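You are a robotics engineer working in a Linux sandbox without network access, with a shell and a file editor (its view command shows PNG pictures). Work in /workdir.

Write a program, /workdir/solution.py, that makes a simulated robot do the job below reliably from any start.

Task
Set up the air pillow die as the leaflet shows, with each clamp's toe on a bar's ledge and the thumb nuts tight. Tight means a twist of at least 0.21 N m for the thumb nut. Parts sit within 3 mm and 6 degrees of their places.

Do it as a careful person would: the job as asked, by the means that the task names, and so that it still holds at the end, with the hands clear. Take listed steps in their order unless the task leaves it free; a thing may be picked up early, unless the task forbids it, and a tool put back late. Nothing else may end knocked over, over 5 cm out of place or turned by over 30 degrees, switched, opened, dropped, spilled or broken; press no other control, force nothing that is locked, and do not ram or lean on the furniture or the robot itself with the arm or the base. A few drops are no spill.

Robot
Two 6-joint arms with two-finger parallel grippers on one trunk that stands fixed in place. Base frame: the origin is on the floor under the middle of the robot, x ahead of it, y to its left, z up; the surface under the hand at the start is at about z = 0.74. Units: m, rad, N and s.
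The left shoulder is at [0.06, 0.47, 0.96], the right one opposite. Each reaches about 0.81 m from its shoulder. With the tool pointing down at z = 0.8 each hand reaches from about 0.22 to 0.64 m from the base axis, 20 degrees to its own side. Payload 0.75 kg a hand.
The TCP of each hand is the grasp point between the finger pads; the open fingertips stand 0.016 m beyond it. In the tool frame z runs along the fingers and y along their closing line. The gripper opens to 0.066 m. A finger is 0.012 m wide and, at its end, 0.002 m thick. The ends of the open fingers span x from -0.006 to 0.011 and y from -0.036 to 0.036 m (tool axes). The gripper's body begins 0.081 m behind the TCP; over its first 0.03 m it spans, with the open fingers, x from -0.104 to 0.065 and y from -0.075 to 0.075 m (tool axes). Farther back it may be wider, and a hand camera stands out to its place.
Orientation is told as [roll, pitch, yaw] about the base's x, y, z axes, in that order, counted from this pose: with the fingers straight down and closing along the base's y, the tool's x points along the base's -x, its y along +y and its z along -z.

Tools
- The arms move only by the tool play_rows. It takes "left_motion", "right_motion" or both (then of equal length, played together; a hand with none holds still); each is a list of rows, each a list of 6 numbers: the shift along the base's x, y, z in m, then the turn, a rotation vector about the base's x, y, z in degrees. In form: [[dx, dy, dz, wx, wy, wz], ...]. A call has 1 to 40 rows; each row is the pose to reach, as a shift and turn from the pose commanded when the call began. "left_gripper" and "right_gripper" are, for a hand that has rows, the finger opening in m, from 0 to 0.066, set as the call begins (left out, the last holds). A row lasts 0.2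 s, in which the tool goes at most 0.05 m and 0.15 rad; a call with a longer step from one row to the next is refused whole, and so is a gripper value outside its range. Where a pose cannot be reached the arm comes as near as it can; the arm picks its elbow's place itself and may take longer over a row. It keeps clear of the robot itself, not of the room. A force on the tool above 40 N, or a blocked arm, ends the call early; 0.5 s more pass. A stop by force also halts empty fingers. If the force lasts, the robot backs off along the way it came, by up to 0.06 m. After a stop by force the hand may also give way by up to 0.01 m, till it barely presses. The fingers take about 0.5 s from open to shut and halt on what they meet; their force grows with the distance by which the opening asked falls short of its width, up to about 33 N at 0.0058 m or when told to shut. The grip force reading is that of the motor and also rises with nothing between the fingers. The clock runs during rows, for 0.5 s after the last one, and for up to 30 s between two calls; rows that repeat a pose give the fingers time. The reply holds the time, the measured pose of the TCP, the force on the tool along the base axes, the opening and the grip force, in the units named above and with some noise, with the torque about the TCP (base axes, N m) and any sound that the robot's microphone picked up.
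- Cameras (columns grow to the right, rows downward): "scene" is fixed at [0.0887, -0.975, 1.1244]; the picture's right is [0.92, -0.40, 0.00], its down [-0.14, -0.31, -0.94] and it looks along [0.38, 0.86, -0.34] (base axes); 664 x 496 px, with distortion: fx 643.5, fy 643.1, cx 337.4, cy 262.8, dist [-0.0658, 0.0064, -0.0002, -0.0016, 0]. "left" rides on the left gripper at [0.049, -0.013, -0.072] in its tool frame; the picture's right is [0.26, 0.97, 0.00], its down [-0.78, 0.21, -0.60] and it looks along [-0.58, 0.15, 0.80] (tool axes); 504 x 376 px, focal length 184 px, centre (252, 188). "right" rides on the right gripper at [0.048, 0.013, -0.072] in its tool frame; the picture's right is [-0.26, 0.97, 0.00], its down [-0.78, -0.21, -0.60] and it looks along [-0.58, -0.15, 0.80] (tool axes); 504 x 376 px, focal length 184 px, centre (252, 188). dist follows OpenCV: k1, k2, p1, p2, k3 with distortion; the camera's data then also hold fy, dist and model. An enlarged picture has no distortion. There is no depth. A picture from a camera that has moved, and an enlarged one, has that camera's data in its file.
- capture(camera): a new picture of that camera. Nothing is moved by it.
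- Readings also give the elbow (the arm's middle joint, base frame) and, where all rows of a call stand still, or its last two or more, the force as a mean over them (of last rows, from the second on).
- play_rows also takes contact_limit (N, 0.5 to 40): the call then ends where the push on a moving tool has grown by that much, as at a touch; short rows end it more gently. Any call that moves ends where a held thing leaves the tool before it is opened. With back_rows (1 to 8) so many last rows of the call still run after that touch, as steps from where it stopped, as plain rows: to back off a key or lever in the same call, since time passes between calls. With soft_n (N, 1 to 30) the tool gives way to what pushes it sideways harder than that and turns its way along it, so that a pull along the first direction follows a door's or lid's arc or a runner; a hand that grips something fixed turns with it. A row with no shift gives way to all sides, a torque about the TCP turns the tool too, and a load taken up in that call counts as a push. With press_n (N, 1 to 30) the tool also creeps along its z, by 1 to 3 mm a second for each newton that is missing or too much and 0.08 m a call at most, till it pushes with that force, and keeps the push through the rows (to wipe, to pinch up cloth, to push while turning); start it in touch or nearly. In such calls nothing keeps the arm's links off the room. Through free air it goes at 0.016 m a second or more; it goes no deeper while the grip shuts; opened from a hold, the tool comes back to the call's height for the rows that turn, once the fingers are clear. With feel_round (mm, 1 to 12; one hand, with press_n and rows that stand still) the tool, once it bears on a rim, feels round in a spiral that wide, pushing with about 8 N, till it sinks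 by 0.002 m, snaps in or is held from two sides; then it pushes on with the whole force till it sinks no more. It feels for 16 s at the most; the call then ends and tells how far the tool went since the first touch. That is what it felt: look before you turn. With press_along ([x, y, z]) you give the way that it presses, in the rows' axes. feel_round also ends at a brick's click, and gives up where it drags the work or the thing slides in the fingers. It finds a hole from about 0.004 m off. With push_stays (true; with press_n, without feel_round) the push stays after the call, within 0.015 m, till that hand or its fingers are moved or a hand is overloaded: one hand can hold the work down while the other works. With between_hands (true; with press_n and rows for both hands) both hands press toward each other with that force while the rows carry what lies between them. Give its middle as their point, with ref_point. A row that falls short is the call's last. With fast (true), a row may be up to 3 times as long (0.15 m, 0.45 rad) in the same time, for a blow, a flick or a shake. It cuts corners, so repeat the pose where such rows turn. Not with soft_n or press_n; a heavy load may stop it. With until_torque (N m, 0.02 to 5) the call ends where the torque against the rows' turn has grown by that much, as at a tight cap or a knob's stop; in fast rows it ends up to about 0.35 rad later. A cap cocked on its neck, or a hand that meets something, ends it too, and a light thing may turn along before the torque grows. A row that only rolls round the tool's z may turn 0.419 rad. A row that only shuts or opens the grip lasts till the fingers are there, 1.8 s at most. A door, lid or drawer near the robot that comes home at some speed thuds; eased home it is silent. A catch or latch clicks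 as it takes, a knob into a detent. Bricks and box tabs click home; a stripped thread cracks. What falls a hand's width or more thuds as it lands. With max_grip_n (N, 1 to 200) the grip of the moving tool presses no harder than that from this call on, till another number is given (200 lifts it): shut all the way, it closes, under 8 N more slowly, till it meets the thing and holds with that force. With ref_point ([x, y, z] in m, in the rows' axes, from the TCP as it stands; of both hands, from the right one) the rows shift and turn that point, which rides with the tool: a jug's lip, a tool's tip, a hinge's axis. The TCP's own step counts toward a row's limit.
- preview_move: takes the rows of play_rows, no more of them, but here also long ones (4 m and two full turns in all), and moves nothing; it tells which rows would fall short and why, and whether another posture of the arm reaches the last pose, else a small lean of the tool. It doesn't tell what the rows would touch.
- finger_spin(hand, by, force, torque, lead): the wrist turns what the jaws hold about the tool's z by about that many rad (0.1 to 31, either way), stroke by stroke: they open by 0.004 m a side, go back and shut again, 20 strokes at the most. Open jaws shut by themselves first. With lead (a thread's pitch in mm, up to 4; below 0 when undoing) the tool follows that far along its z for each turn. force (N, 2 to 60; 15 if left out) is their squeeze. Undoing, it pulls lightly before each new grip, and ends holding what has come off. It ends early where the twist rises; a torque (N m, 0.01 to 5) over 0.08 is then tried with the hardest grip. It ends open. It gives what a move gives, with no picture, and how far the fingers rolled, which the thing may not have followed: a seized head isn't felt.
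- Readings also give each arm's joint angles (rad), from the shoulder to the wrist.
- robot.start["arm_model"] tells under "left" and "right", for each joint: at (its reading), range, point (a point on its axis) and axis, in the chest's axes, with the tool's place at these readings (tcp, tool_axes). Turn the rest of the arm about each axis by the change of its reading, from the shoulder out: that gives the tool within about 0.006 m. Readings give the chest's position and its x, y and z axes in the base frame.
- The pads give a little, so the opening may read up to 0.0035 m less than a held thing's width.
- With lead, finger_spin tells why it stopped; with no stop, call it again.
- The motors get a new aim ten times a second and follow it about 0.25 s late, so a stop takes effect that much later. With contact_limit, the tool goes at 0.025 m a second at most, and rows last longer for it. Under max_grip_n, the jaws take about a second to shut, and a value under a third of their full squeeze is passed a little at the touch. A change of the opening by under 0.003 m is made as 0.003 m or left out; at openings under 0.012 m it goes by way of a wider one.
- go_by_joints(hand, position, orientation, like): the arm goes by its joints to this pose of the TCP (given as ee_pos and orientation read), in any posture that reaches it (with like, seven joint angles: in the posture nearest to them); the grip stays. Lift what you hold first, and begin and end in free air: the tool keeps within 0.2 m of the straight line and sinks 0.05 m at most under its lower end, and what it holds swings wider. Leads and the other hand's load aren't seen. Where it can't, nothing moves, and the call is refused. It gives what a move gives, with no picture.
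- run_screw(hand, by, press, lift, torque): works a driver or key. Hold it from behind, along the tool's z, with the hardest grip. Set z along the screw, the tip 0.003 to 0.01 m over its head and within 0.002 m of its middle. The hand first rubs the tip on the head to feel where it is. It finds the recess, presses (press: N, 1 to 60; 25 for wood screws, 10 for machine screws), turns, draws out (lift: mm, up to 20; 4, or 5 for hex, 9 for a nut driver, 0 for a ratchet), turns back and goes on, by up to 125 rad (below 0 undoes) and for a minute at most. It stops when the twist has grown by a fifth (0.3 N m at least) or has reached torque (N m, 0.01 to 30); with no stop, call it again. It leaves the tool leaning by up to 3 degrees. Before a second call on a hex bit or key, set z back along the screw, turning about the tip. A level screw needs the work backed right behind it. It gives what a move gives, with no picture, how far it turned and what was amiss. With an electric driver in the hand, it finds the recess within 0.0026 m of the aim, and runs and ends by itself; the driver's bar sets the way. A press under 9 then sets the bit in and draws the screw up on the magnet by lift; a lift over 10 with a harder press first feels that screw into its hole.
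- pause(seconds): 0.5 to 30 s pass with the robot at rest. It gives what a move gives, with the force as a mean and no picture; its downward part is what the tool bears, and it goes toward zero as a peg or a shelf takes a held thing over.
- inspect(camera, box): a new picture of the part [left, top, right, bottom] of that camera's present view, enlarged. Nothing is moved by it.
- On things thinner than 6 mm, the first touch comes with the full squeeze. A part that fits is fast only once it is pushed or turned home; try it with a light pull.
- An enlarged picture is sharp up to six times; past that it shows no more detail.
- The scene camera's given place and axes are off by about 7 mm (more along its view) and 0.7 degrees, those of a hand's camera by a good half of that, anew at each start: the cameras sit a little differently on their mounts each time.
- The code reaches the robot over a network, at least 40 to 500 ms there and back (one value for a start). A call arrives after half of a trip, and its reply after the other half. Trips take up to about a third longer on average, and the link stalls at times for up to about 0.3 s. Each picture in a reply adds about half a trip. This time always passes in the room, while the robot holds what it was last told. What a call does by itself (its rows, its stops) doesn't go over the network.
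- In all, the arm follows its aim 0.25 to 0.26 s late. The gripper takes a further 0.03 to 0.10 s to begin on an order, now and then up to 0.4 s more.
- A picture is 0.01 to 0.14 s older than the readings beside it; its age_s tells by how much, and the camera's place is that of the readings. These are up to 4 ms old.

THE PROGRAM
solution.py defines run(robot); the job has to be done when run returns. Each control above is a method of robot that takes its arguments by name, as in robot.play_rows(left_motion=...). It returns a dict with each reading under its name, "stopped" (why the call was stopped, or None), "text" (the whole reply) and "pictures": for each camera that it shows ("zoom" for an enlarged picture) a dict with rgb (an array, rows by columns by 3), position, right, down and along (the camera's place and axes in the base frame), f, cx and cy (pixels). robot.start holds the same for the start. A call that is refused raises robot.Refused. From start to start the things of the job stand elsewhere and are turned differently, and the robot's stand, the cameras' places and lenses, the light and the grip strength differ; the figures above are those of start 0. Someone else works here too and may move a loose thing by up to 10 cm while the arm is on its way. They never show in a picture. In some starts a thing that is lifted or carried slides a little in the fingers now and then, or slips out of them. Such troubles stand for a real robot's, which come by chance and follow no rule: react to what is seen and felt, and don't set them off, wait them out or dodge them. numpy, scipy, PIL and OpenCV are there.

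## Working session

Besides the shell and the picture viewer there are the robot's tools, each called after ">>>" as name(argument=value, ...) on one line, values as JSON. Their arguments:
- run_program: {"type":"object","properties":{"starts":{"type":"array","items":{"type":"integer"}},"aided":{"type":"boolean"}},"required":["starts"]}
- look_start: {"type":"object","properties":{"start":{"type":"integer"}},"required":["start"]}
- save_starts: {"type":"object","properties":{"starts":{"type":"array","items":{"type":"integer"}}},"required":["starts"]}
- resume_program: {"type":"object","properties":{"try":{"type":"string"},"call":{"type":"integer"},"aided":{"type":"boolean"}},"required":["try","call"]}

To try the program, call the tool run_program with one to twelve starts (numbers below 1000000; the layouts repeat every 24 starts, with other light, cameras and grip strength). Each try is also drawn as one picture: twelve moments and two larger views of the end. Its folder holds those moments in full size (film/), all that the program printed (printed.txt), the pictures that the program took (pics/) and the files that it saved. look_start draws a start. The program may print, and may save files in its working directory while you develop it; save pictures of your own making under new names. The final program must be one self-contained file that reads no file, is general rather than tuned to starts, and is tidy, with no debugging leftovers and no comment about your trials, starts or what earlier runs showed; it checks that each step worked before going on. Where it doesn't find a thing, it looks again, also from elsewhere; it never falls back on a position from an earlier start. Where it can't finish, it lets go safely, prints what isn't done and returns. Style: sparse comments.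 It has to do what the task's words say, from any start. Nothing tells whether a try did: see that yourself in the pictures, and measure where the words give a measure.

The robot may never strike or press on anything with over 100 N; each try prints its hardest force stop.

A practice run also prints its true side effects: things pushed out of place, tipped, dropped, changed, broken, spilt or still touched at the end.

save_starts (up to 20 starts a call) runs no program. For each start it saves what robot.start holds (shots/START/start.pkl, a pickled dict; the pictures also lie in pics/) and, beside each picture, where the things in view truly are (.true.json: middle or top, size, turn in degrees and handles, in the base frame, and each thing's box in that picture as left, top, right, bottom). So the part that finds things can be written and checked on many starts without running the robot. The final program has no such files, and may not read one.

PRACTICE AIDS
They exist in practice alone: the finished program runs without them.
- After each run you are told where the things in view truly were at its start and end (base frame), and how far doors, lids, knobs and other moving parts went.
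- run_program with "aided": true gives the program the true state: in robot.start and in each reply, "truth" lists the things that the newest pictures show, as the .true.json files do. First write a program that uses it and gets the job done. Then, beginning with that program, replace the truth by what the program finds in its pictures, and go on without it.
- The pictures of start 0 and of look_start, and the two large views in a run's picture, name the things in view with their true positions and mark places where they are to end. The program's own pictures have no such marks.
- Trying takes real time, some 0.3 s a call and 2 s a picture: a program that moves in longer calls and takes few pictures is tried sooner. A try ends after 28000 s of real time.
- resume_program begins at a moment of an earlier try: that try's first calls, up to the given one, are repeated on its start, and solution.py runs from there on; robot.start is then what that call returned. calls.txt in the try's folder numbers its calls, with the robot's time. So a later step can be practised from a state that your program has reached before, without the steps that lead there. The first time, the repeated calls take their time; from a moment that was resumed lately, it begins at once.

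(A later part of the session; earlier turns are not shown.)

```bash
cd /workdir; cat src/see.py src/move.py
```

```text
def silhouette(pic, mesh, t, mask=None, scale=1.0):
    mask = np.zeros(np.round(pic.size[::-1] * scale).astype(int), np.uint8) if mask is None else mask
    cam = apply(t, mesh.verts)
    if cam[:, 2].max() > 0.01:
        cam[:, 2] = np.maximum(cam[:, 2], 0.003)
        uv = np.round(((pic.project(cam) + 0.5) * scale - 0.5) * 8).astype(np.int32)
        for k in np.flatnonzero(((inv(t)[:3, 3] - mesh.anchors) * mesh.normals).sum(1) > 0):
            cv2.fillPoly(mask, [uv[list(mesh.faces[k])]], 1, shift=3)
    return mask


def grown(mask, pixels):
    disc = cv2.getStructuringElement(cv2.MORPH_ELLIPSE, (2 * int(pixels) + 1,) * 2)
    return cv2.dilate(mask.astype(np.uint8), disc) > 0


def on_level(pic, cam, uv, z):
    """Where the rays of pixels meet a level plane; rays that do not go down end far away."""
    rays = pic.rays(uv) @ cam[:3, :3].T
    return cam[:3, 3] + rays * (cam[2, 3] - z) / np.maximum(-rays[..., 2:], 1e-3)


def zoom_box(pic, uv, margin=1.35):
    low, high = uv.min(0), uv.max(0)
    size = pic.size * np.clip(((high - low + 8) * margin / pic.size).max(), 0.2, 1)
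    corner = np.clip((low + high - size) / 2, 0, pic.size - size)
    return np.round(np.r_[corner, corner + size])


class View:
    """A hand camera's picture, split into brass, steel and bare table."""

    def __init__(self, bench, arm, box=None):
        self.bench, self.arm, self.pic = bench, arm, arm.picture(box)

    @property
    def cam(self):
        return self.arm.camera(self.arm.q)

    def others(self, skip=None):
        eye = inv(self.cam)
        out = [(p.mesh, eye @ p.pose) for p in self.bench.parts if p is not skip]
        held = self.arm.held
        return out + ([(held.mesh, self.arm.tool @ inv(self.arm.grasp))] if held not in (None, skip) else [])

    def split(self):
        pic, eye = self.pic, inv(self.cam)
        r, g, b = np.moveaxis(pic.tone, -1, 0)
        self.ground = on_level(pic, self.cam, np.indices(pic.size).T, TABLE)
        self.open = (pic.hidden == 0) & self.bench.on_table(self.ground, -0.03)
        if self.bench.leaflet is not None:
            self.open &= ~grown(silhouette(pic, MESH["leaflet"], eye @ self.bench.leaflet), pic.f / 70)
        self.plate_mask = grown(silhouette(pic, MESH["slab"], eye), pic.f / 110)
        self.bare = self.open & ~self.plate_mask & self.bench.on_table(self.ground, 0.006)
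        self.brass = (b + 4 < 0.62 * (np.minimum(r, g) + 4)) & (r > 0.8 * g) & self.open
        green = (g - (r + b) / 2) / (g + 60)
        table, window = (self.bare & ~self.brass & (green > 0.08)).astype(np.float32), (int(pic.f / 2.5),) * 2
        dark = g * cv2.blur(table, window) < 0.58 * cv2.blur(g * table, window)
        self.steel = ((green < 0.07) | dark) & self.bare & ~grown(self.brass, pic.f / 80)
        return self

    def mask(self, kind):
        """The pixels that have a kind's colour, and those where that can be told."""
        return (self.brass, self.open) if kind in BRASS else (self.steel, self.bare)

    def coloured(self, part, where):
        """How much of a part's silhouette has its colour, as far as that can be told."""
        colour, told = self.split().mask(part.kind)
        seen = (silhouette(self.pic, part.mesh, inv(self.cam) @ where) > 0) & told
        for mesh, t in self.others(part):
            seen &= silhouette(self.pic, mesh, t) == 0
        return (colour[seen].sum() + 200) / (seen.sum() + 200)

    def fit(self, part, where, spread, reach=0.004):
        """A part's pose from its edges; the spread (or covariance) is about the world's axes."""
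        t = inv(self.cam) @ where
        axes = np.kron(np.eye(2), where[:3, :3])
        px = max(reach * self.pic.f / max(apply(t, part.mesh.centre)[2], 0.05), 3)
        cover = spread if np.ndim(spread) == 2 else np.diag(np.square(spread))
        others = self.others(part) + [(MESH["slab"], inv(self.cam) @ shift(z=-0.0012))]
        fit = fit_edges([self.pic], part.mesh, t, axes.T @ cover @ axes, others,
                        reach=[r for r in (px, px / 2, px / 4) if r > 3] + [3], gap=5)
        fit.t = self.cam @ fit.t
        return fit


def closeup(bench, arm, mesh, where):
    uv = arm.frame.project(apply(inv(arm.camera(arm.q)) @ where, mesh.verts))
    return View(bench, arm, zoom_box(arm.frame, np.clip(uv, 0, arm.frame.size)))


def standing(kind):
    return [0.01, 0.01, 0.0004, 0.004, 0.004, 0.001 if kind in ROUND else 0.2]


def guesses(view, kinds, blob, free):
    """Poses whose silhouettes cover a blob best."""
    pic, cam, scale = view.pic, view.cam, 0.25
    small = [cv2.resize(m.astype(np.float32), None, fx=scale, fy=scale, interpolation=cv2.INTER_AREA) for m in (blob, free)]
    wide = [np.pad(m, 16) for m in small]
    middle = np.argwhere(blob).mean(0)[::-1]
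    floor = float(view.bench.level(on_level(pic, cam, middle, 0.008)))
    out = []
    for kind in kinds:
        mesh = MESH[kind]
        for yaw in np.arange(1 if kind in ROUND else 30) * PI / 15:
            def placed(uv):
                return shift(*on_level(pic, cam, uv, floor + mesh.centre[2])) @ rz(yaw) @ shift(*-mesh.centre)
            shape = silhouette(pic, mesh, inv(cam) @ placed(middle), scale=scale).astype(np.float32)
            if shape.sum() > 0.3 * small[0].sum():
                inside, outside = (cv2.matchTemplate(m, shape, cv2.TM_CCORR) for m in wide)
                cover = inside / (small[0].sum() + 1.5 * outside)
                v, u = np.unravel_index(cover.argmax(), cover.shape)
                out.append((cover.max(), kind, placed(middle + (np.array([u, v]) - 16) / scale)))
    out.sort(key=lambda g: -g[0])
    return [g for g in out[:8] if g[0] > 0.8 * out[0][0]]


def identify(view, blob, brass):
    """The part that a blob of the wide picture shows, or None."""
    close = View(view.bench, view.arm, zoom_box(view.pic, np.argwhere(blob)[:, ::-1], 1.6)).split()
    pic, kinds = close.pic, [k for k in COUNT if (k in BRASS) == brass]
    colour, told = close.mask(kinds[0])
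    for mesh, t in close.others():
        told = told & ~grown(silhouette(pic, mesh, t), 3)
    near = sample(grown(blob, 2).astype(np.uint8), view.pic.project(pic.rays(np.indices(pic.size).T))) > 0
    blob, free = colour & told & near, told & ~colour
    best, best_worth = None, 1.15
    for _, kind, where in guesses(close, kinds, blob, free) if blob.sum() > 200 else []:
        part = Part(kind, where)
        fit = close.fit(part, where, standing(kind))
        shape = silhouette(pic, part.mesh, inv(close.cam) @ fit.t) > 0
        whole = pic.shows(pic.project(apply(inv(close.cam) @ fit.t, part.mesh.verts)), 5).mean()
        cover = (shape & blob).sum() / (blob.sum() + 1.5 * (shape & free).sum())
        worth = fit.score + cover
        keep("guess", kind=kind, t=fit.t, score=fit.score, worth=worth, whole=whole, cam=close.cam)  #DBG
        if worth > best_worth and fit.score > 0.45:
            sure = whole > (0.99 if kind in BARS else 0.8) and (shape & told).sum() > 0.6 * shape.sum()
            part.pose, best_worth = fit.t, worth
            best = part if sure and (kind != "short" or cover > 0.72) else None
    dbg("identify", best and best.kind, best and best.centre * 1000, best and math.degrees(heading(best.pose)), best_worth)  #DBG
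    return best


def scan(view):
    """Forget loose parts that have gone from their places, and add the ones that are new."""
    bench, pic, eye = view.bench, view.split().pic, inv(view.cam)
    shapes = {p: silhouette(pic, p.mesh, eye @ p.pose) > 0 for p in bench.parts}
    known = np.zeros_like(view.open)
    if view.arm.held:
        known = grown(silhouette(pic, view.arm.held.mesh, view.arm.tool @ inv(view.arm.grasp)), 8)
    piles = sum(shapes.values(), known.astype(int))
    for part, shape in shapes.items():
        colour, told = view.mask(part.kind)
        seen = shape & told & (piles == 1) & (~view.plate_mask | (part.pose[2, 3] > TABLE / 2))
        steep = view.cam[2, 3] - TABLE > 0.35 * norm(part.centre - view.cam[:3, 3])
        if part.seat is None and steep and seen.sum() > max(60, 0.4 * shape.sum()) and colour[seen].mean() < 0.25:
            dbg("gone", part.kind, part.centre * 1000, colour[seen].mean())  #DBG
            bench.lose(part)
        else:
            known |= grown(shape, 2 + 0.002 * pic.f / max(apply(eye, part.centre)[2], 0.05))
    rays = view.ground - view.cam[:3, 3]
    depth, fall = rays @ view.cam[:3, 2], -rays[..., 2] / norm(rays)
    clear = view.open & (fall > 0.55) & (norm(rays) < 0.55)
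    edges = cv2.morphologyEx(pic.tone, cv2.MORPH_GRADIENT, np.ones((5, 5))).max(2) / 4
    for brass, colour in ((True, view.brass), (False, view.steel)):
        count, labels = cv2.connectedComponents(cv2.morphologyEx((colour & ~known).astype(np.uint8), cv2.MORPH_OPEN, np.ones((3, 3))))
        for blob in (labels == k for k in range(1, count)):
            area = ((depth[blob] / pic.f) ** 2 * depth[blob] / norm(rays[blob]) / fall[blob]).sum()
            rim = grown(blob, 3) & ~blob
            if 1.6e-4 < area < 0.012 and clear[blob].mean() > 0.5 and (brass or np.median(edges[rim]) > 5):
                part = identify(view, blob, brass) if view.open[rim].mean() > 0.8 and blob[2:-2, 2:-2].sum() == blob.sum() else None
                if part:
                    bench.add(part)
                elif brass or view.bare[rim].mean() > 0.6:
                    bench.leads.append(on_level(pic, view.cam, np.argwhere(blob).mean(0)[::-1], TABLE + 0.01))
    return clear


def sight_plate(view):
    """Teach the arm where its camera is; tells whether the plate was seen."""
    arm, pic, cam, plate = view.arm, view.pic, view.cam, MESH["plate"]
    guess, doubt, others = inv(cam), 5 * arm.doubt(arm.q), view.others()
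    spread = np.sqrt(np.diag(doubt))
    blur = pic.f * (spread[3:].max() + spread[:3].max() / max(cam[2, 3], 0.05))

    def refine(t, reach):
        return fit_edges([pic], plate, t, doubt, others, reach, guess, cam[:3, 3])

    fit = refine(guess, (max(min(blur, 8), 3), 3, 2))
    if blur > 8 and fit.score < 0.75:
        seeds = [s for roll in np.linspace(-0.15, 0.15, 7) for s in slide_search(pic, plate, rz(roll) @ guess, min(blur, 80))]
        seeds.sort(key=lambda s: -s[0])
        fit = max([fit] + [refine(t, (16, 12, 8, 4, 2)) for _, t in seeds[:8]], key=lambda f: f.score)
        fit = max([fit] + [refine(t, (8, 4, 2)) for _, t in slide_search(pic, plate, fit.t, 20)], key=lambda f: f.score)
    miss = apart(fit.t, guess, cam[:3, 3])
    chi = miss @ inv(doubt) @ miss
    good = fit.count > 70 and (fit.score > 0.62 and chi < 12 or fit.score > 0.5 and chi < 3 and blur < 8)
    keep("plate", hand=arm.hand, q=arm.q, fit=fit, cam=cam, good=good, load=arm.load, tcp=apply(inv(fit.t), arm.tool[:3, 3]) - arm.pose[:3, 3])  #DBG
    if not good and fit.count > 70: dbg("plate?", fit.score, fit.count, miss * 1000)  #DBG
    if good:
        arm.learn(arm.q, fit)
    return good


def sight_fingers(arm):
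    """Measure how the camera sits on the gripper."""
    wide, close = (Picture(arm.shot(box)) for box in (None, (168, 100, 336, 226)))
    mesh, pivot = fingers_mesh(arm.opening), arm.eye0[:3, 3]
    fit = fit_edges([wide], mesh, arm.tool, [0.004] * 6, reach=(16, 12, 8, 4), pivot=pivot, gap=4)
    fit = fit_edges([wide, close], mesh, fit.t, [0.004] * 6, reach=(8, 4, 2, 2), prior=arm.tool, pivot=pivot, gap=4)
    dbg("fingers", arm.hand, fit.score, apart(fit.t, arm.tool, pivot) * 1000)  #DBG
    if fit.score > 0.8:
        arm.tool, arm.eye0 = fit.t, inv(fit.t)
        arm.adopt(arm.params)
    return fit.score > 0.8


def find_plate(pic):
    """The plate's pose in the scene camera's frame."""
    plate = MESH["plate"]
    seeds = [s for x in (0.4, 0.56) for y in (-0.15, -0.05, 0.05, 0.15)
             for s in slide_search(pic, plate, inv(pic.told) @ shift(x, y, 0.74 - TABLE), 70, count=2)]
    seeds.sort(key=lambda s: -s[0])
    return max((fit_edges([pic], plate, t, [0.06] * 3 + [0.015, 0.015, 0.025], reach=(12, 8, 4, 2))
                for _, t in seeds[:8]), key=lambda f: f.score)


def find_leaflet(pic, cam, starts, spread, others=()):
    mesh, eye = MESH["leaflet"], inv(cam)
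    fits = [fit_edges([pic], mesh, eye @ t, [spread, spread, 0.003, 0.008, 0.008, 4 * spread], others, (16, 10, 6, 3), pivot=np.zeros(3))
            for t in starts]
    best = max(fits, key=lambda f: f.score)
    best.t = cam @ best.t
    return best


class Workplace:
    """The two arms and the bench: moving through free air, and looking."""

    def __init__(self, robot):
        scene = Picture(robot.start["pictures"]["scene"])
        plate = find_plate(scene)
        x, y, _ = (scene.told @ plate.t)[:3, 3]
        self.robot, self.bench = robot, Bench(shift(-x, -y, TABLE - 0.74))
        self.arms = [Arm(robot, hand, self.bench.base) for hand in ("left", "right")]
        self.active = None
        cam, seeds = inv(plate.t), []
        for y, yaw in itertools.product((-0.15, 0, 0.15), np.linspace(-0.2, 0.2, 5)):
            for score, t in slide_search(scene, MESH["leaflet"], plate.t @ shift(0.24, y, TABLE) @ rz(yaw), 60, count=1):
                seeds.append((score, shift(*on_level(scene, cam, scene.project(t[:3, 3]), TABLE)) @ rz(yaw)))
        seeds.sort(key=lambda s: -s[0])
        self.bench.leaflet = find_leaflet(scene, cam, [t for _, t in seeds[:8]], 0.05).t
        self.cells = np.array([(x, y, TABLE) for x in np.arange(-0.19, 0.3, 0.04) for y in np.arange(-0.66, 0.67, 0.04)])
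        self.unseen = np.ones(len(self.cells), bool)
        dbg("scene", plate.score, self.bench.base[:3, 3] * -1000, self.bench.leaflet[:3, 3] * 1000)  #DBG

    def home(self, arm):
        return arm.chain.ik(shift(0.33, 0.42 * arm.side, 1.0) @ DOWN)

    def cloud(self, arm, opening=None):
        pts = np.vstack([finger_points(arm.opening if opening is None else opening), body_points(arm.side)])
        if arm.held:
            load = part_points(arm.held)
            pts = np.vstack([pts, np.c_[apply(inv(arm.grasp), load[:, :3]), load[:, 3]]])
        return pts

    def hover(self, arm, t, least=0.0):
        """The pose above t at which the hand and its load clear all that stands on the plate."""
        cloud = self.cloud(arm)
        return shift(z=max(ABOVE - (apply(t, cloud[:, :3])[:, 2] - cloud[:, 3]).min(), least)) @ t

    def rise(self, arm, least=0.0):
        goal = self.hover(arm, arm.pose, least)
        if goal[2, 3] > arm.pose[2, 3] + 0.005:
            first = shift(z=min(0.012, goal[2, 3] - arm.pose[2, 3])) @ arm.pose
            arm.follow(arm.line(first, 0.005) + arm.line(goal, 0.015, first))
        if arm.lost:
            arm.sync(arm.ik(shift(z=0.01) @ goal, True))

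    def use(self, arm):
        if self.active not in (None, arm):
            other, self.active = self.active, None
            self.travel(other, self.home(other))
        self.active = arm

    def travel(self, arm, goal, **options):
        """Move to the given joint readings by the lowest way that is clear."""
        self.rise(arm)
        boxes, cloud, ends = self.bench.boxes(), self.cloud(arm), np.array([arm.q, goal])
        poses = arm.fk(ends)
        enough = min(0.01, clearance(boxes, poses, cloud).min() - 0.003)
        inward = (arm.shoulder - poses[:, :3, 3]) * [1, 1, 0]
        inward *= np.clip(norm(inward) - 0.33, 0, 0.3)[:, None] / norm(inward)[:, None]
        best = None
        for lift, pull in ((0, 0), (0.03, 0), (0.03, 0.2), (0.07, 0.2), (0.07, 0.5), (0.14, 0.5), (0.14, 1)):
            via = arm.ik(shift(*(inward * pull + [0, 0, lift]).T) @ poses, True)
            stops = [arm.q, *(ends + (via - arm.ik(poses, True) + PI) % (2 * PI) - PI if lift else []), goal]
            fine = np.vstack([np.linspace(a, b, int(np.abs(b - a).sum() / 0.05) + 2) for a, b in zip(stops, stops[1:])])
            room = min(clearance(boxes, arm.fk(fine), cloud).min(), arm.slack(fine).min() + 0.06)
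            if best is None or room > best[0]:
                best = room, stops
            if room > enough:
                break
        room, stops = best
        if room < enough: dbg("travel room", room * 1000, enough * 1000)  #DBG
        arm.follow([q for a, b in zip(stops, stops[1:]) for q in arm.arc(a, b)], **options)

    def viewpoints(self, arm, point, distance, yaws=np.arange(12) * PI / 6):
        """Reachable joint readings that show a point clear of the fingers, and how slanted each view is."""
        away = math.atan2(*(point - arm.shoulder)[1::-1])
        slant, yaw = np.array(list(itertools.product(np.radians(np.arange(0, 61, 12)), yaws))).T
        tools = shift(*point) @ rz(away) @ ry(-slant) @ rz(yaw + PI / 2) @ rx(PI) @ shift(z=-distance) @ rx(-0.42) @ arm.tool
        q, cloud = arm.ik(tools), self.cloud(arm)
        good = (arm.slack(q) > 0.02) & (apply(tools, cloud[:, :3])[..., 2].min(1) > ABOVE) & (np.abs(q[:, 3]) < 1.4)
        good[good] = clearance(self.bench.boxes(), tools[good], cloud, 0.03) > 0.025
        return q[good], slant[good]

    def look(self, arm):
        """Take a picture, and learn from it what there is to learn."""
        view = View(self.bench, arm)
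        view.plate = sight_plate(view)
        if len(arm.sights) > 2:
            self.unseen &= ~self.covers(view.pic, view.cam, scan(view))
        return view

    def covers(self, pic, cam, clear):
        out = np.ones(len(self.cells), bool)
        for corner in ((-0.03, -0.03, 0), (-0.03, 0.03, 0), (0.03, -0.03, 0), (0.03, 0.03, 0), (0, 0, 0.03)):
            pts = apply(inv(cam), self.cells + corner)
            uv = pic.project(pts)
            out &= (pts[:, 2] > 0.02) & pic.shows(uv)
        uv = pic.project(apply(inv(cam), self.cells))
        return out if clear is None else out & (sample(clear.astype(np.uint8), uv.clip(-9, 999)) > 0)

    def calibrate(self, arm):
        self.use(arm)
        arm.jaws(0.066)
        for q in self.viewpoints(arm, np.array([-0.1, 0.3 * arm.side, 0]), 0.25)[0][:6]:
            if sight_fingers(arm):
                break
            self.travel(arm, q)
        plan = [(0, 0, 0.32, 0), (-0.02, 0.03, 0.27, 1.2), (-0.02, 0.03, 0.27, -1.2), (-0.05, 0.06, 0.22, 2.2),
                (-0.05, 0.06, 0.22, -2.2), (0.06, -0.05, 0.24, 0)]
        for k, (x, y, distance, yaw) in enumerate(plan * 3):
            if k >= len(plan) and len(arm.sights) >= 5:
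                break
            q, slant = self.viewpoints(arm, np.array([x, y * arm.side, 0]), distance, yaw + np.array([0, -0.4, 0.4]))
            if len(q):
                self.travel(arm, q[0])
                view = self.look(arm)
                dbg("cal", arm.hand, view.plate, slant[0], arm.q)  #DBG
                if not view.plate and len(arm.sights) == 1:
                    arm.forget()
                if view.plate and len(arm.sights) > 2:
                    fit = find_leaflet(view.pic, view.cam, [self.bench.leaflet], 0.01, view.others())
                    dbg("leaflet", fit.score, fit.count, apart(fit.t, self.bench.leaflet) * 1000)  #DBG
                    if fit.score > 0.65 and fit.count > 40:
                        self.bench.leaflet = fit.t
        dbg("params", arm.params * 1000)  #DBG
        return len(arm.sights) >= 4

    def missing(self):
        return [k for k in COUNT if sum(p.kind == k for p in self.bench.parts) < COUNT[k]]

    def inspect(self, point, distance=0.27, variant=0):
        """Look at a place from where most of the unseen table shows too."""
        reach = {arm: norm((point - arm.shoulder)[:2]) for arm in self.arms}
        free = [a for a in self.arms if not a.held]
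        arm = min(free, key=lambda a: reach[a] - 0.08 * (a is self.active))
        q, slant = self.viewpoints(arm, point, distance, (np.arange(12) + variant / 3) * PI / 6)
        if len(q) == 0 or reach[arm] > 0.85:
            return None
        gain = [(self.unseen & self.covers(arm.frame, cam, None) & (norm(self.cells - cam[:3, 3]) < 1.6 * cam[2, 3])).sum()
                for cam in arm.camera(q)]
        self.use(arm)
        self.travel(arm, q[np.argmax(0.5 * np.log(np.add(gain, 3)) - 2 * slant - 0.1 * np.abs(q - arm.q).max(1))], opening=0.066)
        return self.look(arm)

    def search(self, near=None, rounds=2):
        """Look over the table, first at what was glimpsed, till every part is known."""
        bench = self.bench
        for attempt in range(rounds):
            tried = []
            while self.missing():
                origin = self.active.pose[:3, 3] if near is None else near
                bench.leads = [p for p in bench.leads if all(norm(p - t) > 0.035 for t in tried)
                               and clearance([b for part in bench.parts for b in part.boxes()], shift(*p), np.zeros((1, 4))) > 0.012]
                under = apply(inv(bench.leaflet), self.cells)
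                cells = np.flatnonzero(self.unseen & (bench.level(self.cells) == TABLE)
                                       & ((under[:, 0] < -0.01) | (np.abs(under[:, 1]) > 0.22)))
                if bench.leads:
                    point = min(bench.leads, key=lambda p: norm(p - origin))
                    tried.append(point)
                elif len(cells):
                    k = min(cells, key=lambda k: norm(self.cells[k] - origin) + 2 * (near is None) * norm(self.cells[k]))
                    self.unseen[k], point = False, self.cells[k]
                else:
                    break
                self.inspect(point, (0.27, 0.2)[attempt % 2], attempt)
                dbg("search", self.active.hand, point * 1000, len(bench.leads), self.unseen.sum(), self.missing())  #DBG
            if not self.missing():
                return True
            self.unseen[:] = True
        return False

    def begin(self):
        for arm in self.arms:
            arm.sync(self.home(arm))
        return all([self.calibrate(arm) for arm in self.arms])
```

```bash
cd /workdir; cat src/plan.py src/vis.py
```

```text
LOWEST = {"ring": 0.009, "spot": 0.009, "corner": 0.012, "long": 0.01, "short": 0.01, "clamp": 0.002, "nut": 0.0035}
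# How far above its seat a part first meets what guides it.
ENTRY = {"ring": 0.007, "spot": 0.009, "corner": 0.006, "long": 0.032, "short": 0.032, "clamp": 0.016, "nut": 0.0057}
PAD = shift(0.0033, 0, 0.0132)
CIRCLE = np.arange(180) * PI / 90
TILTS = np.radians([0, 10, 18, 25, 31, 36, 40, 43, 46, 48, 50, -10, -18, -25, -31, -36, -40, -43])


class Grasp:
    """A pose of the tool in a part's frame."""

    def __init__(self, kind, tilt, along=0.0, flip=0.0, lift=0.0):
        self.tilt, self.along = tilt, along  #DBG
        height = LOWEST[kind] + lift + 0.0025 * math.cos(tilt) + 0.0049 * abs(math.sin(tilt))
        if kind in BARS:
            frame = shift(0, along, height) @ rz(PI / 2)
        elif kind == "corner":
            frame = shift(-0.03) @ rz(along / 0.03) @ shift(0.03, 0, height) @ rz(PI / 2)
        else:
            frame = shift(along, 0, height)
        self.tool = frame @ rz(flip) @ ry(-tilt) @ DOWN @ inv(PAD)
        scale = {"nut": 0.004, "corner": 0.016}.get(kind, 0.025)
        self.cost = 2 * tilt ** 2 - 0.3 * min(tilt, 0) + ((along + 0.009 * (kind == "clamp")) / scale) ** 2 + 150 * lift


def grasps(kind):
    along = {"long": (0, 10, -10, 20, -20, 30, -30, 36, -36), "short": (0, 10, -10, 18, -18), "corner": (0, 7, -7, 14, -14),
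             "clamp": (-9, -13, -6, -3, 1), "nut": (0, -2)}.get(kind, (0,))
    return [Grasp(kind, tilt, a / 1000, flip) for tilt in TILTS for a in along for flip in (0, PI)[:1 + (kind not in ROUND)]]


GRASPS = {kind: grasps(kind) for kind in COUNT}
TURNING = [Grasp("nut", tilt, along, 0, lift) for tilt in TILTS for along in (0, -0.002) for lift in (0, 0.002, 0.004)]


def tools_of(chosen):
    return np.array([g.tool for g in chosen])[:, None]


def rate(arm, boxes, tools, opening, load=0.0, least=0.0005):
    """The cost of having the tool at each pose: infinite out of reach or in collision."""
    q = arm.ik(tools)
    slack = arm.slack(q)
    cost = np.full(slack.shape, np.inf)
    good = (slack > 0) & (arm.slack(arm.ik(shift(z=0.05) @ tools, True)) > -0.02)
    if good.any():
        cloud = np.vstack([finger_points(opening), body_points(arm.side)])
        room = clearance(boxes[2:], tools[good], cloud, 0.005)
        room = np.minimum(room, clearance(boxes[:2], tools[good], cloud + [0, 0, 0, -0.003], 0.005))
        cost[good] = np.where(room > least, 2 * (1 - room / 0.005) ** 2, np.inf) + 0.6 * np.exp(-slack[good] / 0.08)
        bend, strain = q[good][:, 2] - arm.chain.bend, arm.chain.torques(q[good], load)[:, 1] - HEAVY
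        cost[good] += 0.25 / (bend ** 2 + 0.04) + 3 * np.maximum(strain + 0.2, 0) ** 2
    return cost + 0.03 * q[..., 5] ** 2 + 0.1 * q[..., 3] ** 2


def pick_costs(bench, arm, part):
    """For each grasp its cost, the part's pose once gripped, and the opening to come with.

    A part whose sides cannot be met squarely is turned by the closing fingers.
    """
    kind, boxes, tools = part.kind, bench.boxes(part), tools_of(GRASPS[part.kind])
    pads, own = shift(*(tools @ PAD)[..., :3, 3].transpose(2, 0, 1)), [g.cost for g in GRASPS[kind]]
    best, sources, openings = np.full(len(tools), np.inf), np.tile(np.eye(4), (len(tools), 1, 1)), np.zeros(len(tools))
    for twist in np.radians([0] if kind in ROUND else [0, 12, 22, 32, 42, 52, 60]):
        extra = 1.2 * (twist > 0) + 3 * twist ** 2
        if best.min() < extra:
            break
        poses = part.pose @ (rz(CIRCLE[None, ::3]).repeat(len(tools), 0) if kind in ROUND
                             else pads @ rz(np.unique([twist, -twist])) @ inv(pads))
        opening = min(WIDTH[kind] / math.cos(twist) + 0.012 + 0.028 * math.tan(twist), 0.066)
        cost = rate(arm, boxes, poses @ tools, opening, MASS[kind])
        good = np.isfinite(cost)
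        cloud = np.vstack([finger_points(opening) + [0, 0, 0, 0.001], body_points(arm.side)])
        clear = clearance(part.boxes(), (poses @ tools)[good], cloud) > 0
        if twist:
            clear &= clearance(boxes[1:], poses[good], part_points(part)) > 0.004
        cost[good] += np.where(clear, extra, np.inf)
        k = np.flatnonzero(cost.min(1) + own < best)
        best[k], sources[k], openings[k] = (cost.min(1) + own)[k], poses[k, cost.argmin(1)[k]], opening
    return best + part.failures, sources, openings


def releases(kind):
    """Poses about its seat in which a part may be let go, to drop home from there, and what each costs."""
    if kind in BARS:
        lean = np.radians([0, 3, -3, 6, -6, 9, -9, 12, -12, -15, -18])
        poses = shift(0.003, 0, 0.003 * (lean != 0) + 0.009 * np.abs(np.sin(lean))) @ ry(lean) @ shift(-0.003, 0, -0.003 * (lean != 0))
        return poses, 0.5 * (lean != 0) + 40 * lean ** 2
    if kind == "clamp":
        height, lean, yaw = np.array([(0, 0, 0), (2.5, 0, 0), (7, 0, 0), (12, 0, 0)] + [
            (h, s * a, s * y) for s in (1, -1) for h, a, y in
            ((7, 6, 0), (12, 6, 0), (7, 0, 12), (7, 0, 18), (12, 0, 12), (12, 0, 16), (12, 0, 20), (12, 0, 25))]).T
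        lean, yaw = np.radians([lean, yaw])
        return shift(z=height / 1000) @ rz(yaw) @ rx(lean), 0.12 * height + 4 * np.abs(lean) + 2 * (yaw != 0) + np.abs(yaw)
    return rz(CIRCLE[::3] if kind in ROUND else np.zeros(1)), 0.0


def sweeps(arm, boxes, seat, tools, least=0.0005):
    """For each grasp of a nut on its stud: the cost of its best clockwise stroke, where that begins, and its length."""
    poses = seat @ rz(CIRCLE) @ tools
    cost = rate(arm, boxes, poses, WIDTH["nut"] + 0.008, least=least)
    roll = arm.ik(poses)[..., 5]
    cost[np.abs(roll - np.roll(roll, 1, 1)) > 1] = np.inf
    worst, best, out = cost, np.full(len(cost), np.inf), np.zeros((2, len(cost)))
    for k in range(1, len(CIRCLE)):
        worst = np.maximum(worst, np.roll(cost, k, 1))
        total = worst.min(1) + 2 / CIRCLE[k]
        better = (total < best) & (k > 8)
        best[better], out[0, better], out[1, better] = total[better], CIRCLE[worst.argmin(1)][better], CIRCLE[k]
    return best, *out


def seat_costs(arm, boxes, kind, seat, tools, least=0.0005):
    """For each grasp its cost at a seat, and the pose in which the part is let go."""
    if kind == "nut":
        seat = seat @ shift(z=ENTRY[kind] - 0.0005)
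        cost, begin, _ = sweeps(arm, boxes, seat, tools, least)
        return cost / 2, seat @ rz(begin)
    poses, extra = releases(kind)
    cost = rate(arm, boxes, seat @ poses @ tools, WIDTH[kind] + 0.005, MASS[kind], least) + extra
    return cost.min(1), seat @ poses[cost.argmin(1)]


def pushes(seat, side):
    """Poses of the shut fingers against one side of a clamp's toe, once the clamp is straight, and their costs."""
    yaw, tilt, roll = np.radians(list(itertools.product(range(0, 360, 8), (0, 20, 32, 38, 41, 44), (0, -15, 15, -30, 30, 180)))).T
    turned = rz(yaw) @ ry(-tilt) @ DOWN @ rz(roll)
    pts = apply(turned, finger_points(0)[:, :3])
    poses, costs = [], []
    for low, x in itertools.product((0.003, 0.005), (-0.02, -0.015, -0.011)):
        z = low - pts[..., 2].min(1)
        tip = pts[np.arange(len(z)), np.where(pts[..., 2] + z[:, None] < 0.0095, side * pts[..., 1], 1).argmin(1)]
        poses.append(seat @ shift(x - tip[:, 0], side * 0.0119 - tip[:, 1], z) @ turned)
        costs.append(tilt ** 2 + 100 * (x + low))
    return np.vstack(poses), np.concatenate(costs)


def best_few(cost, count=6):
    return [k for k in np.argsort(cost)[:count] if np.isfinite(cost[k])]


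class Move:
    """One carry; `seated` tells whether it ends at the seat or on the table."""

    def __init__(self, cost, arm, part, target, seated, grasp=None, source=None, opening=None):
        self.cost, self.arm, self.part, self.target, self.seated = cost, arm, part, target, seated
        self.grasp, self.source, self.opening = grasp, source, opening


class Plan:
    """The ways of bringing a part to a seat: at once, or by setting it down to take it afresh."""

    def __init__(self, bench, arms, part, seat):
        self.bench, self.arms, self.part, self.seat = bench, arms, part, seat
        self.boxes, self.options = bench.boxes(part), GRASPS[part.kind]

    def ends(self):
        return {arm: seat_costs(arm, self.boxes, self.part.kind, self.seat, tools_of(self.options)) for arm in self.arms}

    def stops(self):
        """Free poses on the table, each with the cost of going on from there."""
        part, bench, cloud = self.part, self.bench, part_points(self.part)
        cells = np.array([(x, y, TABLE) for x in np.arange(-0.172, 0.13, 0.043) for y in np.arange(-0.4, 0.41, 0.016)])
        cells = cells[clearance(self.boxes[1:], shift(*cells.T), np.array([[0, 0, 0.008, 0]]), 0.04) > 0.03]
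        cells = cells[np.argsort(norm(cells - [-0.17, 0, 0]))[:44]]
        poses = shift(*cells.T)[:, None] @ rz(CIRCLE[::10]) @ shift(*-part.mesh.centre[:2])
        room = clearance(self.boxes[1:], poses, cloud, 0.025)
        good = (room > 0.008) & bench.on_table(apply(poses, cloud[:, :3]), 0.012).all(-1)
        onward = np.full(room.shape, 50.0)
        for arm in self.arms:
            cost = self.ends[arm][0] + [g.cost for g in self.options]
            takes = [rate(arm, self.boxes, poses[good] @ self.options[k].tool, WIDTH[part.kind] + 0.016, MASS[part.kind])
                     for k in [0] + best_few(cost)]
            for take, k in zip(takes[1:], best_few(cost)):
                onward[good] = np.minimum(onward[good], cost[k] + np.minimum(take, take.min(initial=50) + 2.5 + takes[0]))
        if part.kind in ROUND:
            onward = onward.min(1, keepdims=True)
        return poses[good], (onward + 1.2 + 20 * (0.025 - room))[good]

    def relay(self, arm, tool):
        poses, onward = self.stops
        cost = rate(arm, self.boxes, poses @ tool, WIDTH[self.part.kind] + 0.012, MASS[self.part.kind]) + onward
        return [Move(cost[k], arm, self.part, poses[k], False) for k in best_few(cost, 1)]

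    def least(self):
        """No way round by the table costs less than this."""
        return 1.2 + min((cost + [g.cost for g in self.options]).min() for cost, _ in self.ends.values())

    def from_table(self, bound=np.inf):
        picks, moves = {arm: pick_costs(self.bench, arm, self.part) for arm in self.arms}, []
        for arm, (cost, sources, openings) in picks.items():
            total, targets = cost + self.ends[arm][0], self.ends[arm][1]
            moves += [Move(total[k], arm, self.part, targets[k], True, self.options[k], sources[k], openings[k])
                      for k in best_few(total, 1)]
        for arm, (cost, sources, openings) in picks.items():
            for k in best_few(cost):
                if cost[k] + self.least() + 0.2 < min([bound] + [m.cost for m in moves]):
                    moves += [Move(m.cost + cost[k], arm, self.part, m.target, False, self.options[k], sources[k], openings[k])
                              for m in self.relay(arm, self.options[k].tool)]
        return min((m for m in moves if m.cost < min(bound, 50)), key=lambda m: m.cost, default=None)

    def from_hand(self, arm, may_seat=True):
        cost, targets = seat_costs(arm, self.boxes, self.part.kind, self.seat, arm.grasp[None, None], -0.001)
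        moves = [Move(cost[0], arm, self.part, targets[0], True)] if may_seat and np.isfinite(cost[0]) else []
        if not moves or cost[0] > self.least():
            moves += self.relay(arm, arm.grasp)
        return min(moves, key=lambda m: m.cost, default=None)


def choose(bench, arms, parts, seat):
    """The cheapest first move over all the parts that could fill a seat."""
    best, shared = None, None
    for part in sorted(parts, key=lambda p: norm(p.centre - seat[:3, 3])):
        plan = Plan(bench, arms, part, seat)
        if shared and bench.level(part.centre) == TABLE:
            plan.ends = shared
        best = plan.from_table(best.cost if best else np.inf) or best
        shared = plan.ends if bench.level(part.centre) == TABLE else shared
    return best


class Picture:
    """An image with its lens; `told` is the camera pose that came with it."""

    def __init__(self, shot):
        rgb = np.ascontiguousarray(shot["rgb"])
        self.f, self.c = shot["f"], np.array([shot["cx"], shot["cy"]]) - 0.5
        if "dist" in shot:
            k = np.array([[self.f, 0, self.c[0]], [0, shot["fy"], self.c[1]], [0, 0, 1]])
            rgb = cv2.undistort(rgb, k, np.array(shot["dist"]), None, k * [[1, 1, 1], [1, self.f / k[1, 1], 1], [1, 1, 1]])
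        self.rgb = rgb
        self.size = np.array(rgb.shape[1::-1])
        self.told = pose(np.array([shot["right"], shot["down"], shot["along"]]).T, shot["position"])
        self.tone = cv2.GaussianBlur(rgb.astype(np.float32), (0, 0), 0.6)
        self.hidden = np.zeros(rgb.shape[:2], np.uint8)

    def project(self, pts):
        return pts[..., :2] / np.maximum(pts[..., 2:], 1e-4) * self.f + self.c

    def rays(self, uv):
        uv = (np.asarray(uv, float) - self.c) / self.f
        return np.concatenate([uv, np.ones(uv.shape[:-1] + (1,))], -1)

    def hide_fingers(self, tool, opening):
        for side in (1, -1):
            corners = apply(tool, finger_corners(opening, side))
            corners[..., 2] = np.maximum(corners[..., 2], 0.004)
            uv = np.round(self.project(corners)).astype(np.int32)
            for a, b in zip(uv, uv[1:]):
                cv2.fillConvexPoly(self.hidden, cv2.convexHull(np.vstack([a, b])), 1)
        grow = int(2 + self.f / 200)
        self.hidden = cv2.dilate(self.hidden, np.ones((2 * grow + 1,) * 2))

    def shows(self, uv, margin=2):
        ok = ((uv >= margin) & (uv <= self.size - 1 - margin)).all(-1)
        ij = np.clip(np.round(uv), 0, self.size - 1).astype(int)
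        return ok & (self.hidden[ij[..., 1], ij[..., 0]] == 0)


def sample(image, uv):
    flat = uv.reshape(-1, 2).astype(np.float32)
    pad = np.zeros((-len(flat) % 512, 2), np.float32)
    out = cv2.remap(image, np.vstack([flat, pad]).reshape(-1, 512, 2), None, cv2.INTER_LINEAR,
                    borderMode=cv2.BORDER_REPLICATE)
    return out.reshape((-1,) + image.shape[2:])[:len(flat)].reshape(uv.shape[:-1] + image.shape[2:])


def covered(pts, mesh, t, slack=0.0004):
    """Which camera-frame points lie behind the mesh at pose t."""
    out = np.zeros(len(pts), bool)
    centre = apply(t, mesh.centre)
    dist = np.linalg.norm(pts, axis=1)
    near = np.linalg.norm(np.cross(pts, centre), axis=1) < mesh.radius * dist
    if near.any():
        a, b, c = apply(t, mesh.verts)[mesh.tris].transpose(1, 0, 2)
        rows = np.stack([np.cross(b, c), np.cross(c, a), np.cross(a, b)])
        det = (a * rows[0]).sum(1)
        front = det < -1e-13
        lam = (rows[:, front] / det[front, None]).astype(np.float32) @ pts[near].T.astype(np.float32)
        out[near] = ((lam.min(0) > -1e-5) & (lam.sum(0) > 1 + slack / dist[near])).any(0)
    return out


class Outline:
    """Points along the visible edges of a mesh, in its own frame; poses are in the camera's frame."""

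    def __init__(self, pic, mesh, t, others=(), gap=6.0, clip=True):
        eye = inv(t)[:3, 3]
        front = (((eye - mesh.anchors) * mesh.normals).sum(1) > 0)[mesh.sides]
        weight = np.where(front[:, 0] != front[:, 1], np.maximum(mesh.weight, 0.8) * (mesh.weight >= 0),
                          np.maximum(mesh.weight, 0) * front[:, 0])
        ids = np.flatnonzero(weight)
        ends = apply(t, mesh.verts[mesh.edges[ids]])
        ends[..., 2] = np.maximum(ends[..., 2], 0.03)
        uv = pic.project(ends)
        marks = np.r_[0, np.cumsum(np.minimum(np.linalg.norm(uv[:, 1] - uv[:, 0], axis=1), 1500))]
        at = np.arange(gap / 2, marks[-1], gap)
        k = np.searchsorted(marks, at) - 1
        self.edge, self.frac = ids[k], ((at - marks[k]) / (marks[k + 1] - marks[k]))[:, None]
        a, b = mesh.verts[mesh.edges[self.edge]].transpose(1, 0, 2)
        self.pts = a + (b - a) * self.frac
        self.along = (b - a) / np.linalg.norm(b - a, axis=1, keepdims=True)
        self.weight = weight[self.edge]
        cam = apply(t, self.pts)
        keep = cam[:, 2] > 0.02
        if clip:
            keep &= pic.shows(pic.project(cam))
        for other, where in [(mesh, t), *others]:
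            keep[keep] = ~covered(cam[keep], other, where)
        self.keep(keep)

    def keep(self, mask):
        for name in ("edge", "frac", "pts", "along", "weight"):
            setattr(self, name, getattr(self, name)[mask])

    def image(self, pic, t):
        uv = pic.project(apply(t, self.pts))
        d = pic.project(apply(t, self.pts + 1e-4 * self.along)) - uv
        d /= np.linalg.norm(d, axis=1, keepdims=True) + 1e-12
        return uv, np.stack([-d[:, 1], d[:, 0]], 1)


def edge_peaks(pic, uv, normal, reach, count=4):
    """Offsets and strengths (0 to 1) of the clearest image edges along each normal."""
    steps = np.arange(-math.ceil(reach) - 2, math.ceil(reach) + 3, dtype=float)
    line = uv[:, None] + steps[:, None] * normal[:, None]
    side = np.stack([normal[:, 1], -normal[:, 0]], 1)[:, None] * 1.5
    strip = [sample(pic.tone, line + k * side) for k in (-1, 0, 1)]
    mean = sum(strip) / 3
    slope = np.linalg.norm(mean[:, 2:] - mean[:, :-2], axis=2) / 2
    skew = np.linalg.norm(strip[2] - strip[0], axis=2)[:, 2:-2] / 3
    left, mid, right = slope[:, :-2], slope[:, 1:-1], slope[:, 2:]
    power = np.maximum(mid - 1.5 * skew, 0) ** 2
    power = power / (power + (2.0 + 0.028 * mean[:, 2:-2].mean(2)) ** 2) * ((mid >= left) & (mid > right)) * pic.shows(line[:, 2:-2], 0)
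    offset = steps[2:-2] + 0.5 * (left - right) / np.minimum(left - 2 * mid + right, -1e-6)
    best = np.argsort(-power, axis=1)[:, :count]
    return np.take_along_axis(offset, best, 1).clip(-99, 99), np.take_along_axis(power, best, 1)


def assign(miss, offset, power, sigma):
    """Soft choice among each point's candidate edges: residual, weight and support."""
    r = miss[:, None] - offset
    like = power * np.exp(-0.5 * (r / sigma) ** 2)
    total = like.sum(1)
    return (like * r).sum(1) / (total + 1e-9), total / (total + 0.15), like.max(1)


class Fit:
    def __init__(self, t, score=0.0, count=0, info=None):
        self.t, self.score, self.count, self.info = t, score, count, info


def fit_edges(pics, mesh, t, spread, others=(), reach=(8, 4, 2), prior=None, pivot=None, gap=6.0):
    """Refine a pose in the camera's frame on pictures taken from one place."""
    pivot = mesh.centre if pivot is None else pivot
    prior = t if prior is None else prior
    stiff = inv(spread) if np.ndim(spread) == 2 else np.diag(np.asarray(spread, float) ** -2)
    result = Fit(t)
    for r in reach:
        sets = []
        for pic in pics:
            o = Outline(pic, mesh, t, others, gap)
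            if len(o.pts):
                uv, normal = o.image(pic, t)
                sets.append((pic, o, uv, normal, *edge_peaks(pic, uv, normal, r)))
        count = sum(len(s[1].pts) for s in sets)
        if count < 8:
            return Fit(t)
        for sigma in np.maximum(np.array([0.5, 0.5, 0.4, 0.3, 0.25]) * r, 0.7):
            info, grad, support = np.zeros((6, 6)), np.zeros(6), 0.0
            for pic, o, uv, normal, offset, power in sets:
                cam = apply(t, o.pts)
                res, w, like = assign(((pic.project(cam) - uv) * normal).sum(1), offset, power, sigma)
                z = cam[:, 2:]
                g = np.c_[normal, -(normal * cam[:, :2]).sum(1, keepdims=True) / z] * pic.f / z @ t[:3, :3]
                jac = np.c_[g, np.cross(o.pts - pivot, g)]
                w = w * o.weight / (2.5 * sigma ** 2)
                info += jac.T @ (jac * w[:, None])
                grad += jac.T @ (w * res)
                support += (like * o.weight).sum()
            t = nudge(t, -np.linalg.solve(info + stiff, grad + stiff @ apart(t, prior, pivot)), pivot)
        result = Fit(t, support / sum(s[1].weight.sum() for s in sets), count, info)
    return result


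def slide_search(pic, mesh, t, reach, others=(), count=3, gap=5.0):
    """Best sideways shifts, by up to `reach` pixels, of the outline over the picture's edges."""
    o = Outline(pic, mesh, t, others, gap, clip=False)
    uv, normal = o.image(pic, t)
    keep = ((uv > -reach) & (uv < pic.size + reach)).all(1)
    if keep.sum() < 8:
        return []
    pick = np.flatnonzero(keep)[::keep.sum() // 250 + 1]
    uv, normal, weight = np.round(uv[pick] / 2).astype(int), normal[pick], o.weight[pick]
    n = int(reach / 2) + 1
    maps, seen = (np.pad(a, [(0, 0)] * (a.ndim - 2) + [(2 * n + 1,) * 2] * 2) for a in edge_maps(pic))
    bins = np.round(np.arctan2(normal[:, 1], normal[:, 0]) / PI * len(maps)).astype(int) % len(maps)
    total, room = np.zeros((2, 2 * n + 1, 2 * n + 1), np.float32)
    for (u, v), b, w in zip(uv + n + 1, bins, weight):
        total += w * maps[b, v:v + 2 * n + 1, u:u + 2 * n + 1]
        room += w * seen[v:v + 2 * n + 1, u:u + 2 * n + 1]
    score = total / (room + 0.15 * weight.sum())
    peaks = np.argwhere(score >= cv2.dilate(score, np.ones((5, 5))))
    peaks = peaks[np.argsort(-score[tuple(peaks.T)])[:count]]
    centre = apply(t, o.pts[pick]).mean(0)
    out = []
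    for v, u in peaks:
        ray = pic.rays(pic.project(centre) + 2 * np.array([u - n, v - n]))
        out.append((float(score[v, u]), shift(*(ray * centre[2] - centre)) @ t))
    return out


def edge_maps(pic, bins=12):
    """Half-size maps of edge strength for each direction, and of what the picture shows."""
    if not hasattr(pic, "maps"):
        gx, gy = (cv2.Sobel(np.sqrt(pic.tone + 6) * 16, cv2.CV_32F, *d, scale=0.125) for d in ((1, 0), (0, 1)))
        xx, yy, xy = (cv2.GaussianBlur((a * b).sum(2), (0, 0), 0.8) for a, b in ((gx, gx), (gy, gy), (gx, gy)))
        power = np.hypot(xx - yy, 2 * xy)
        heading = np.arctan2(2 * xy, xx - yy)
        seen = (pic.hidden == 0).astype(np.float32)
        power = seen * power / (power + 15 + 0.5 * cv2.GaussianBlur(power, (0, 0), 2.5))
        maps = [cv2.dilate(power * np.exp(4 * (np.cos(heading - 2 * PI * b / bins) - 1)), np.ones((2, 2)))
                for b in range(bins)]
        pic.maps = np.array([m[::2, ::2] for m in maps]), seen[::2, ::2]
    return pic.maps
```

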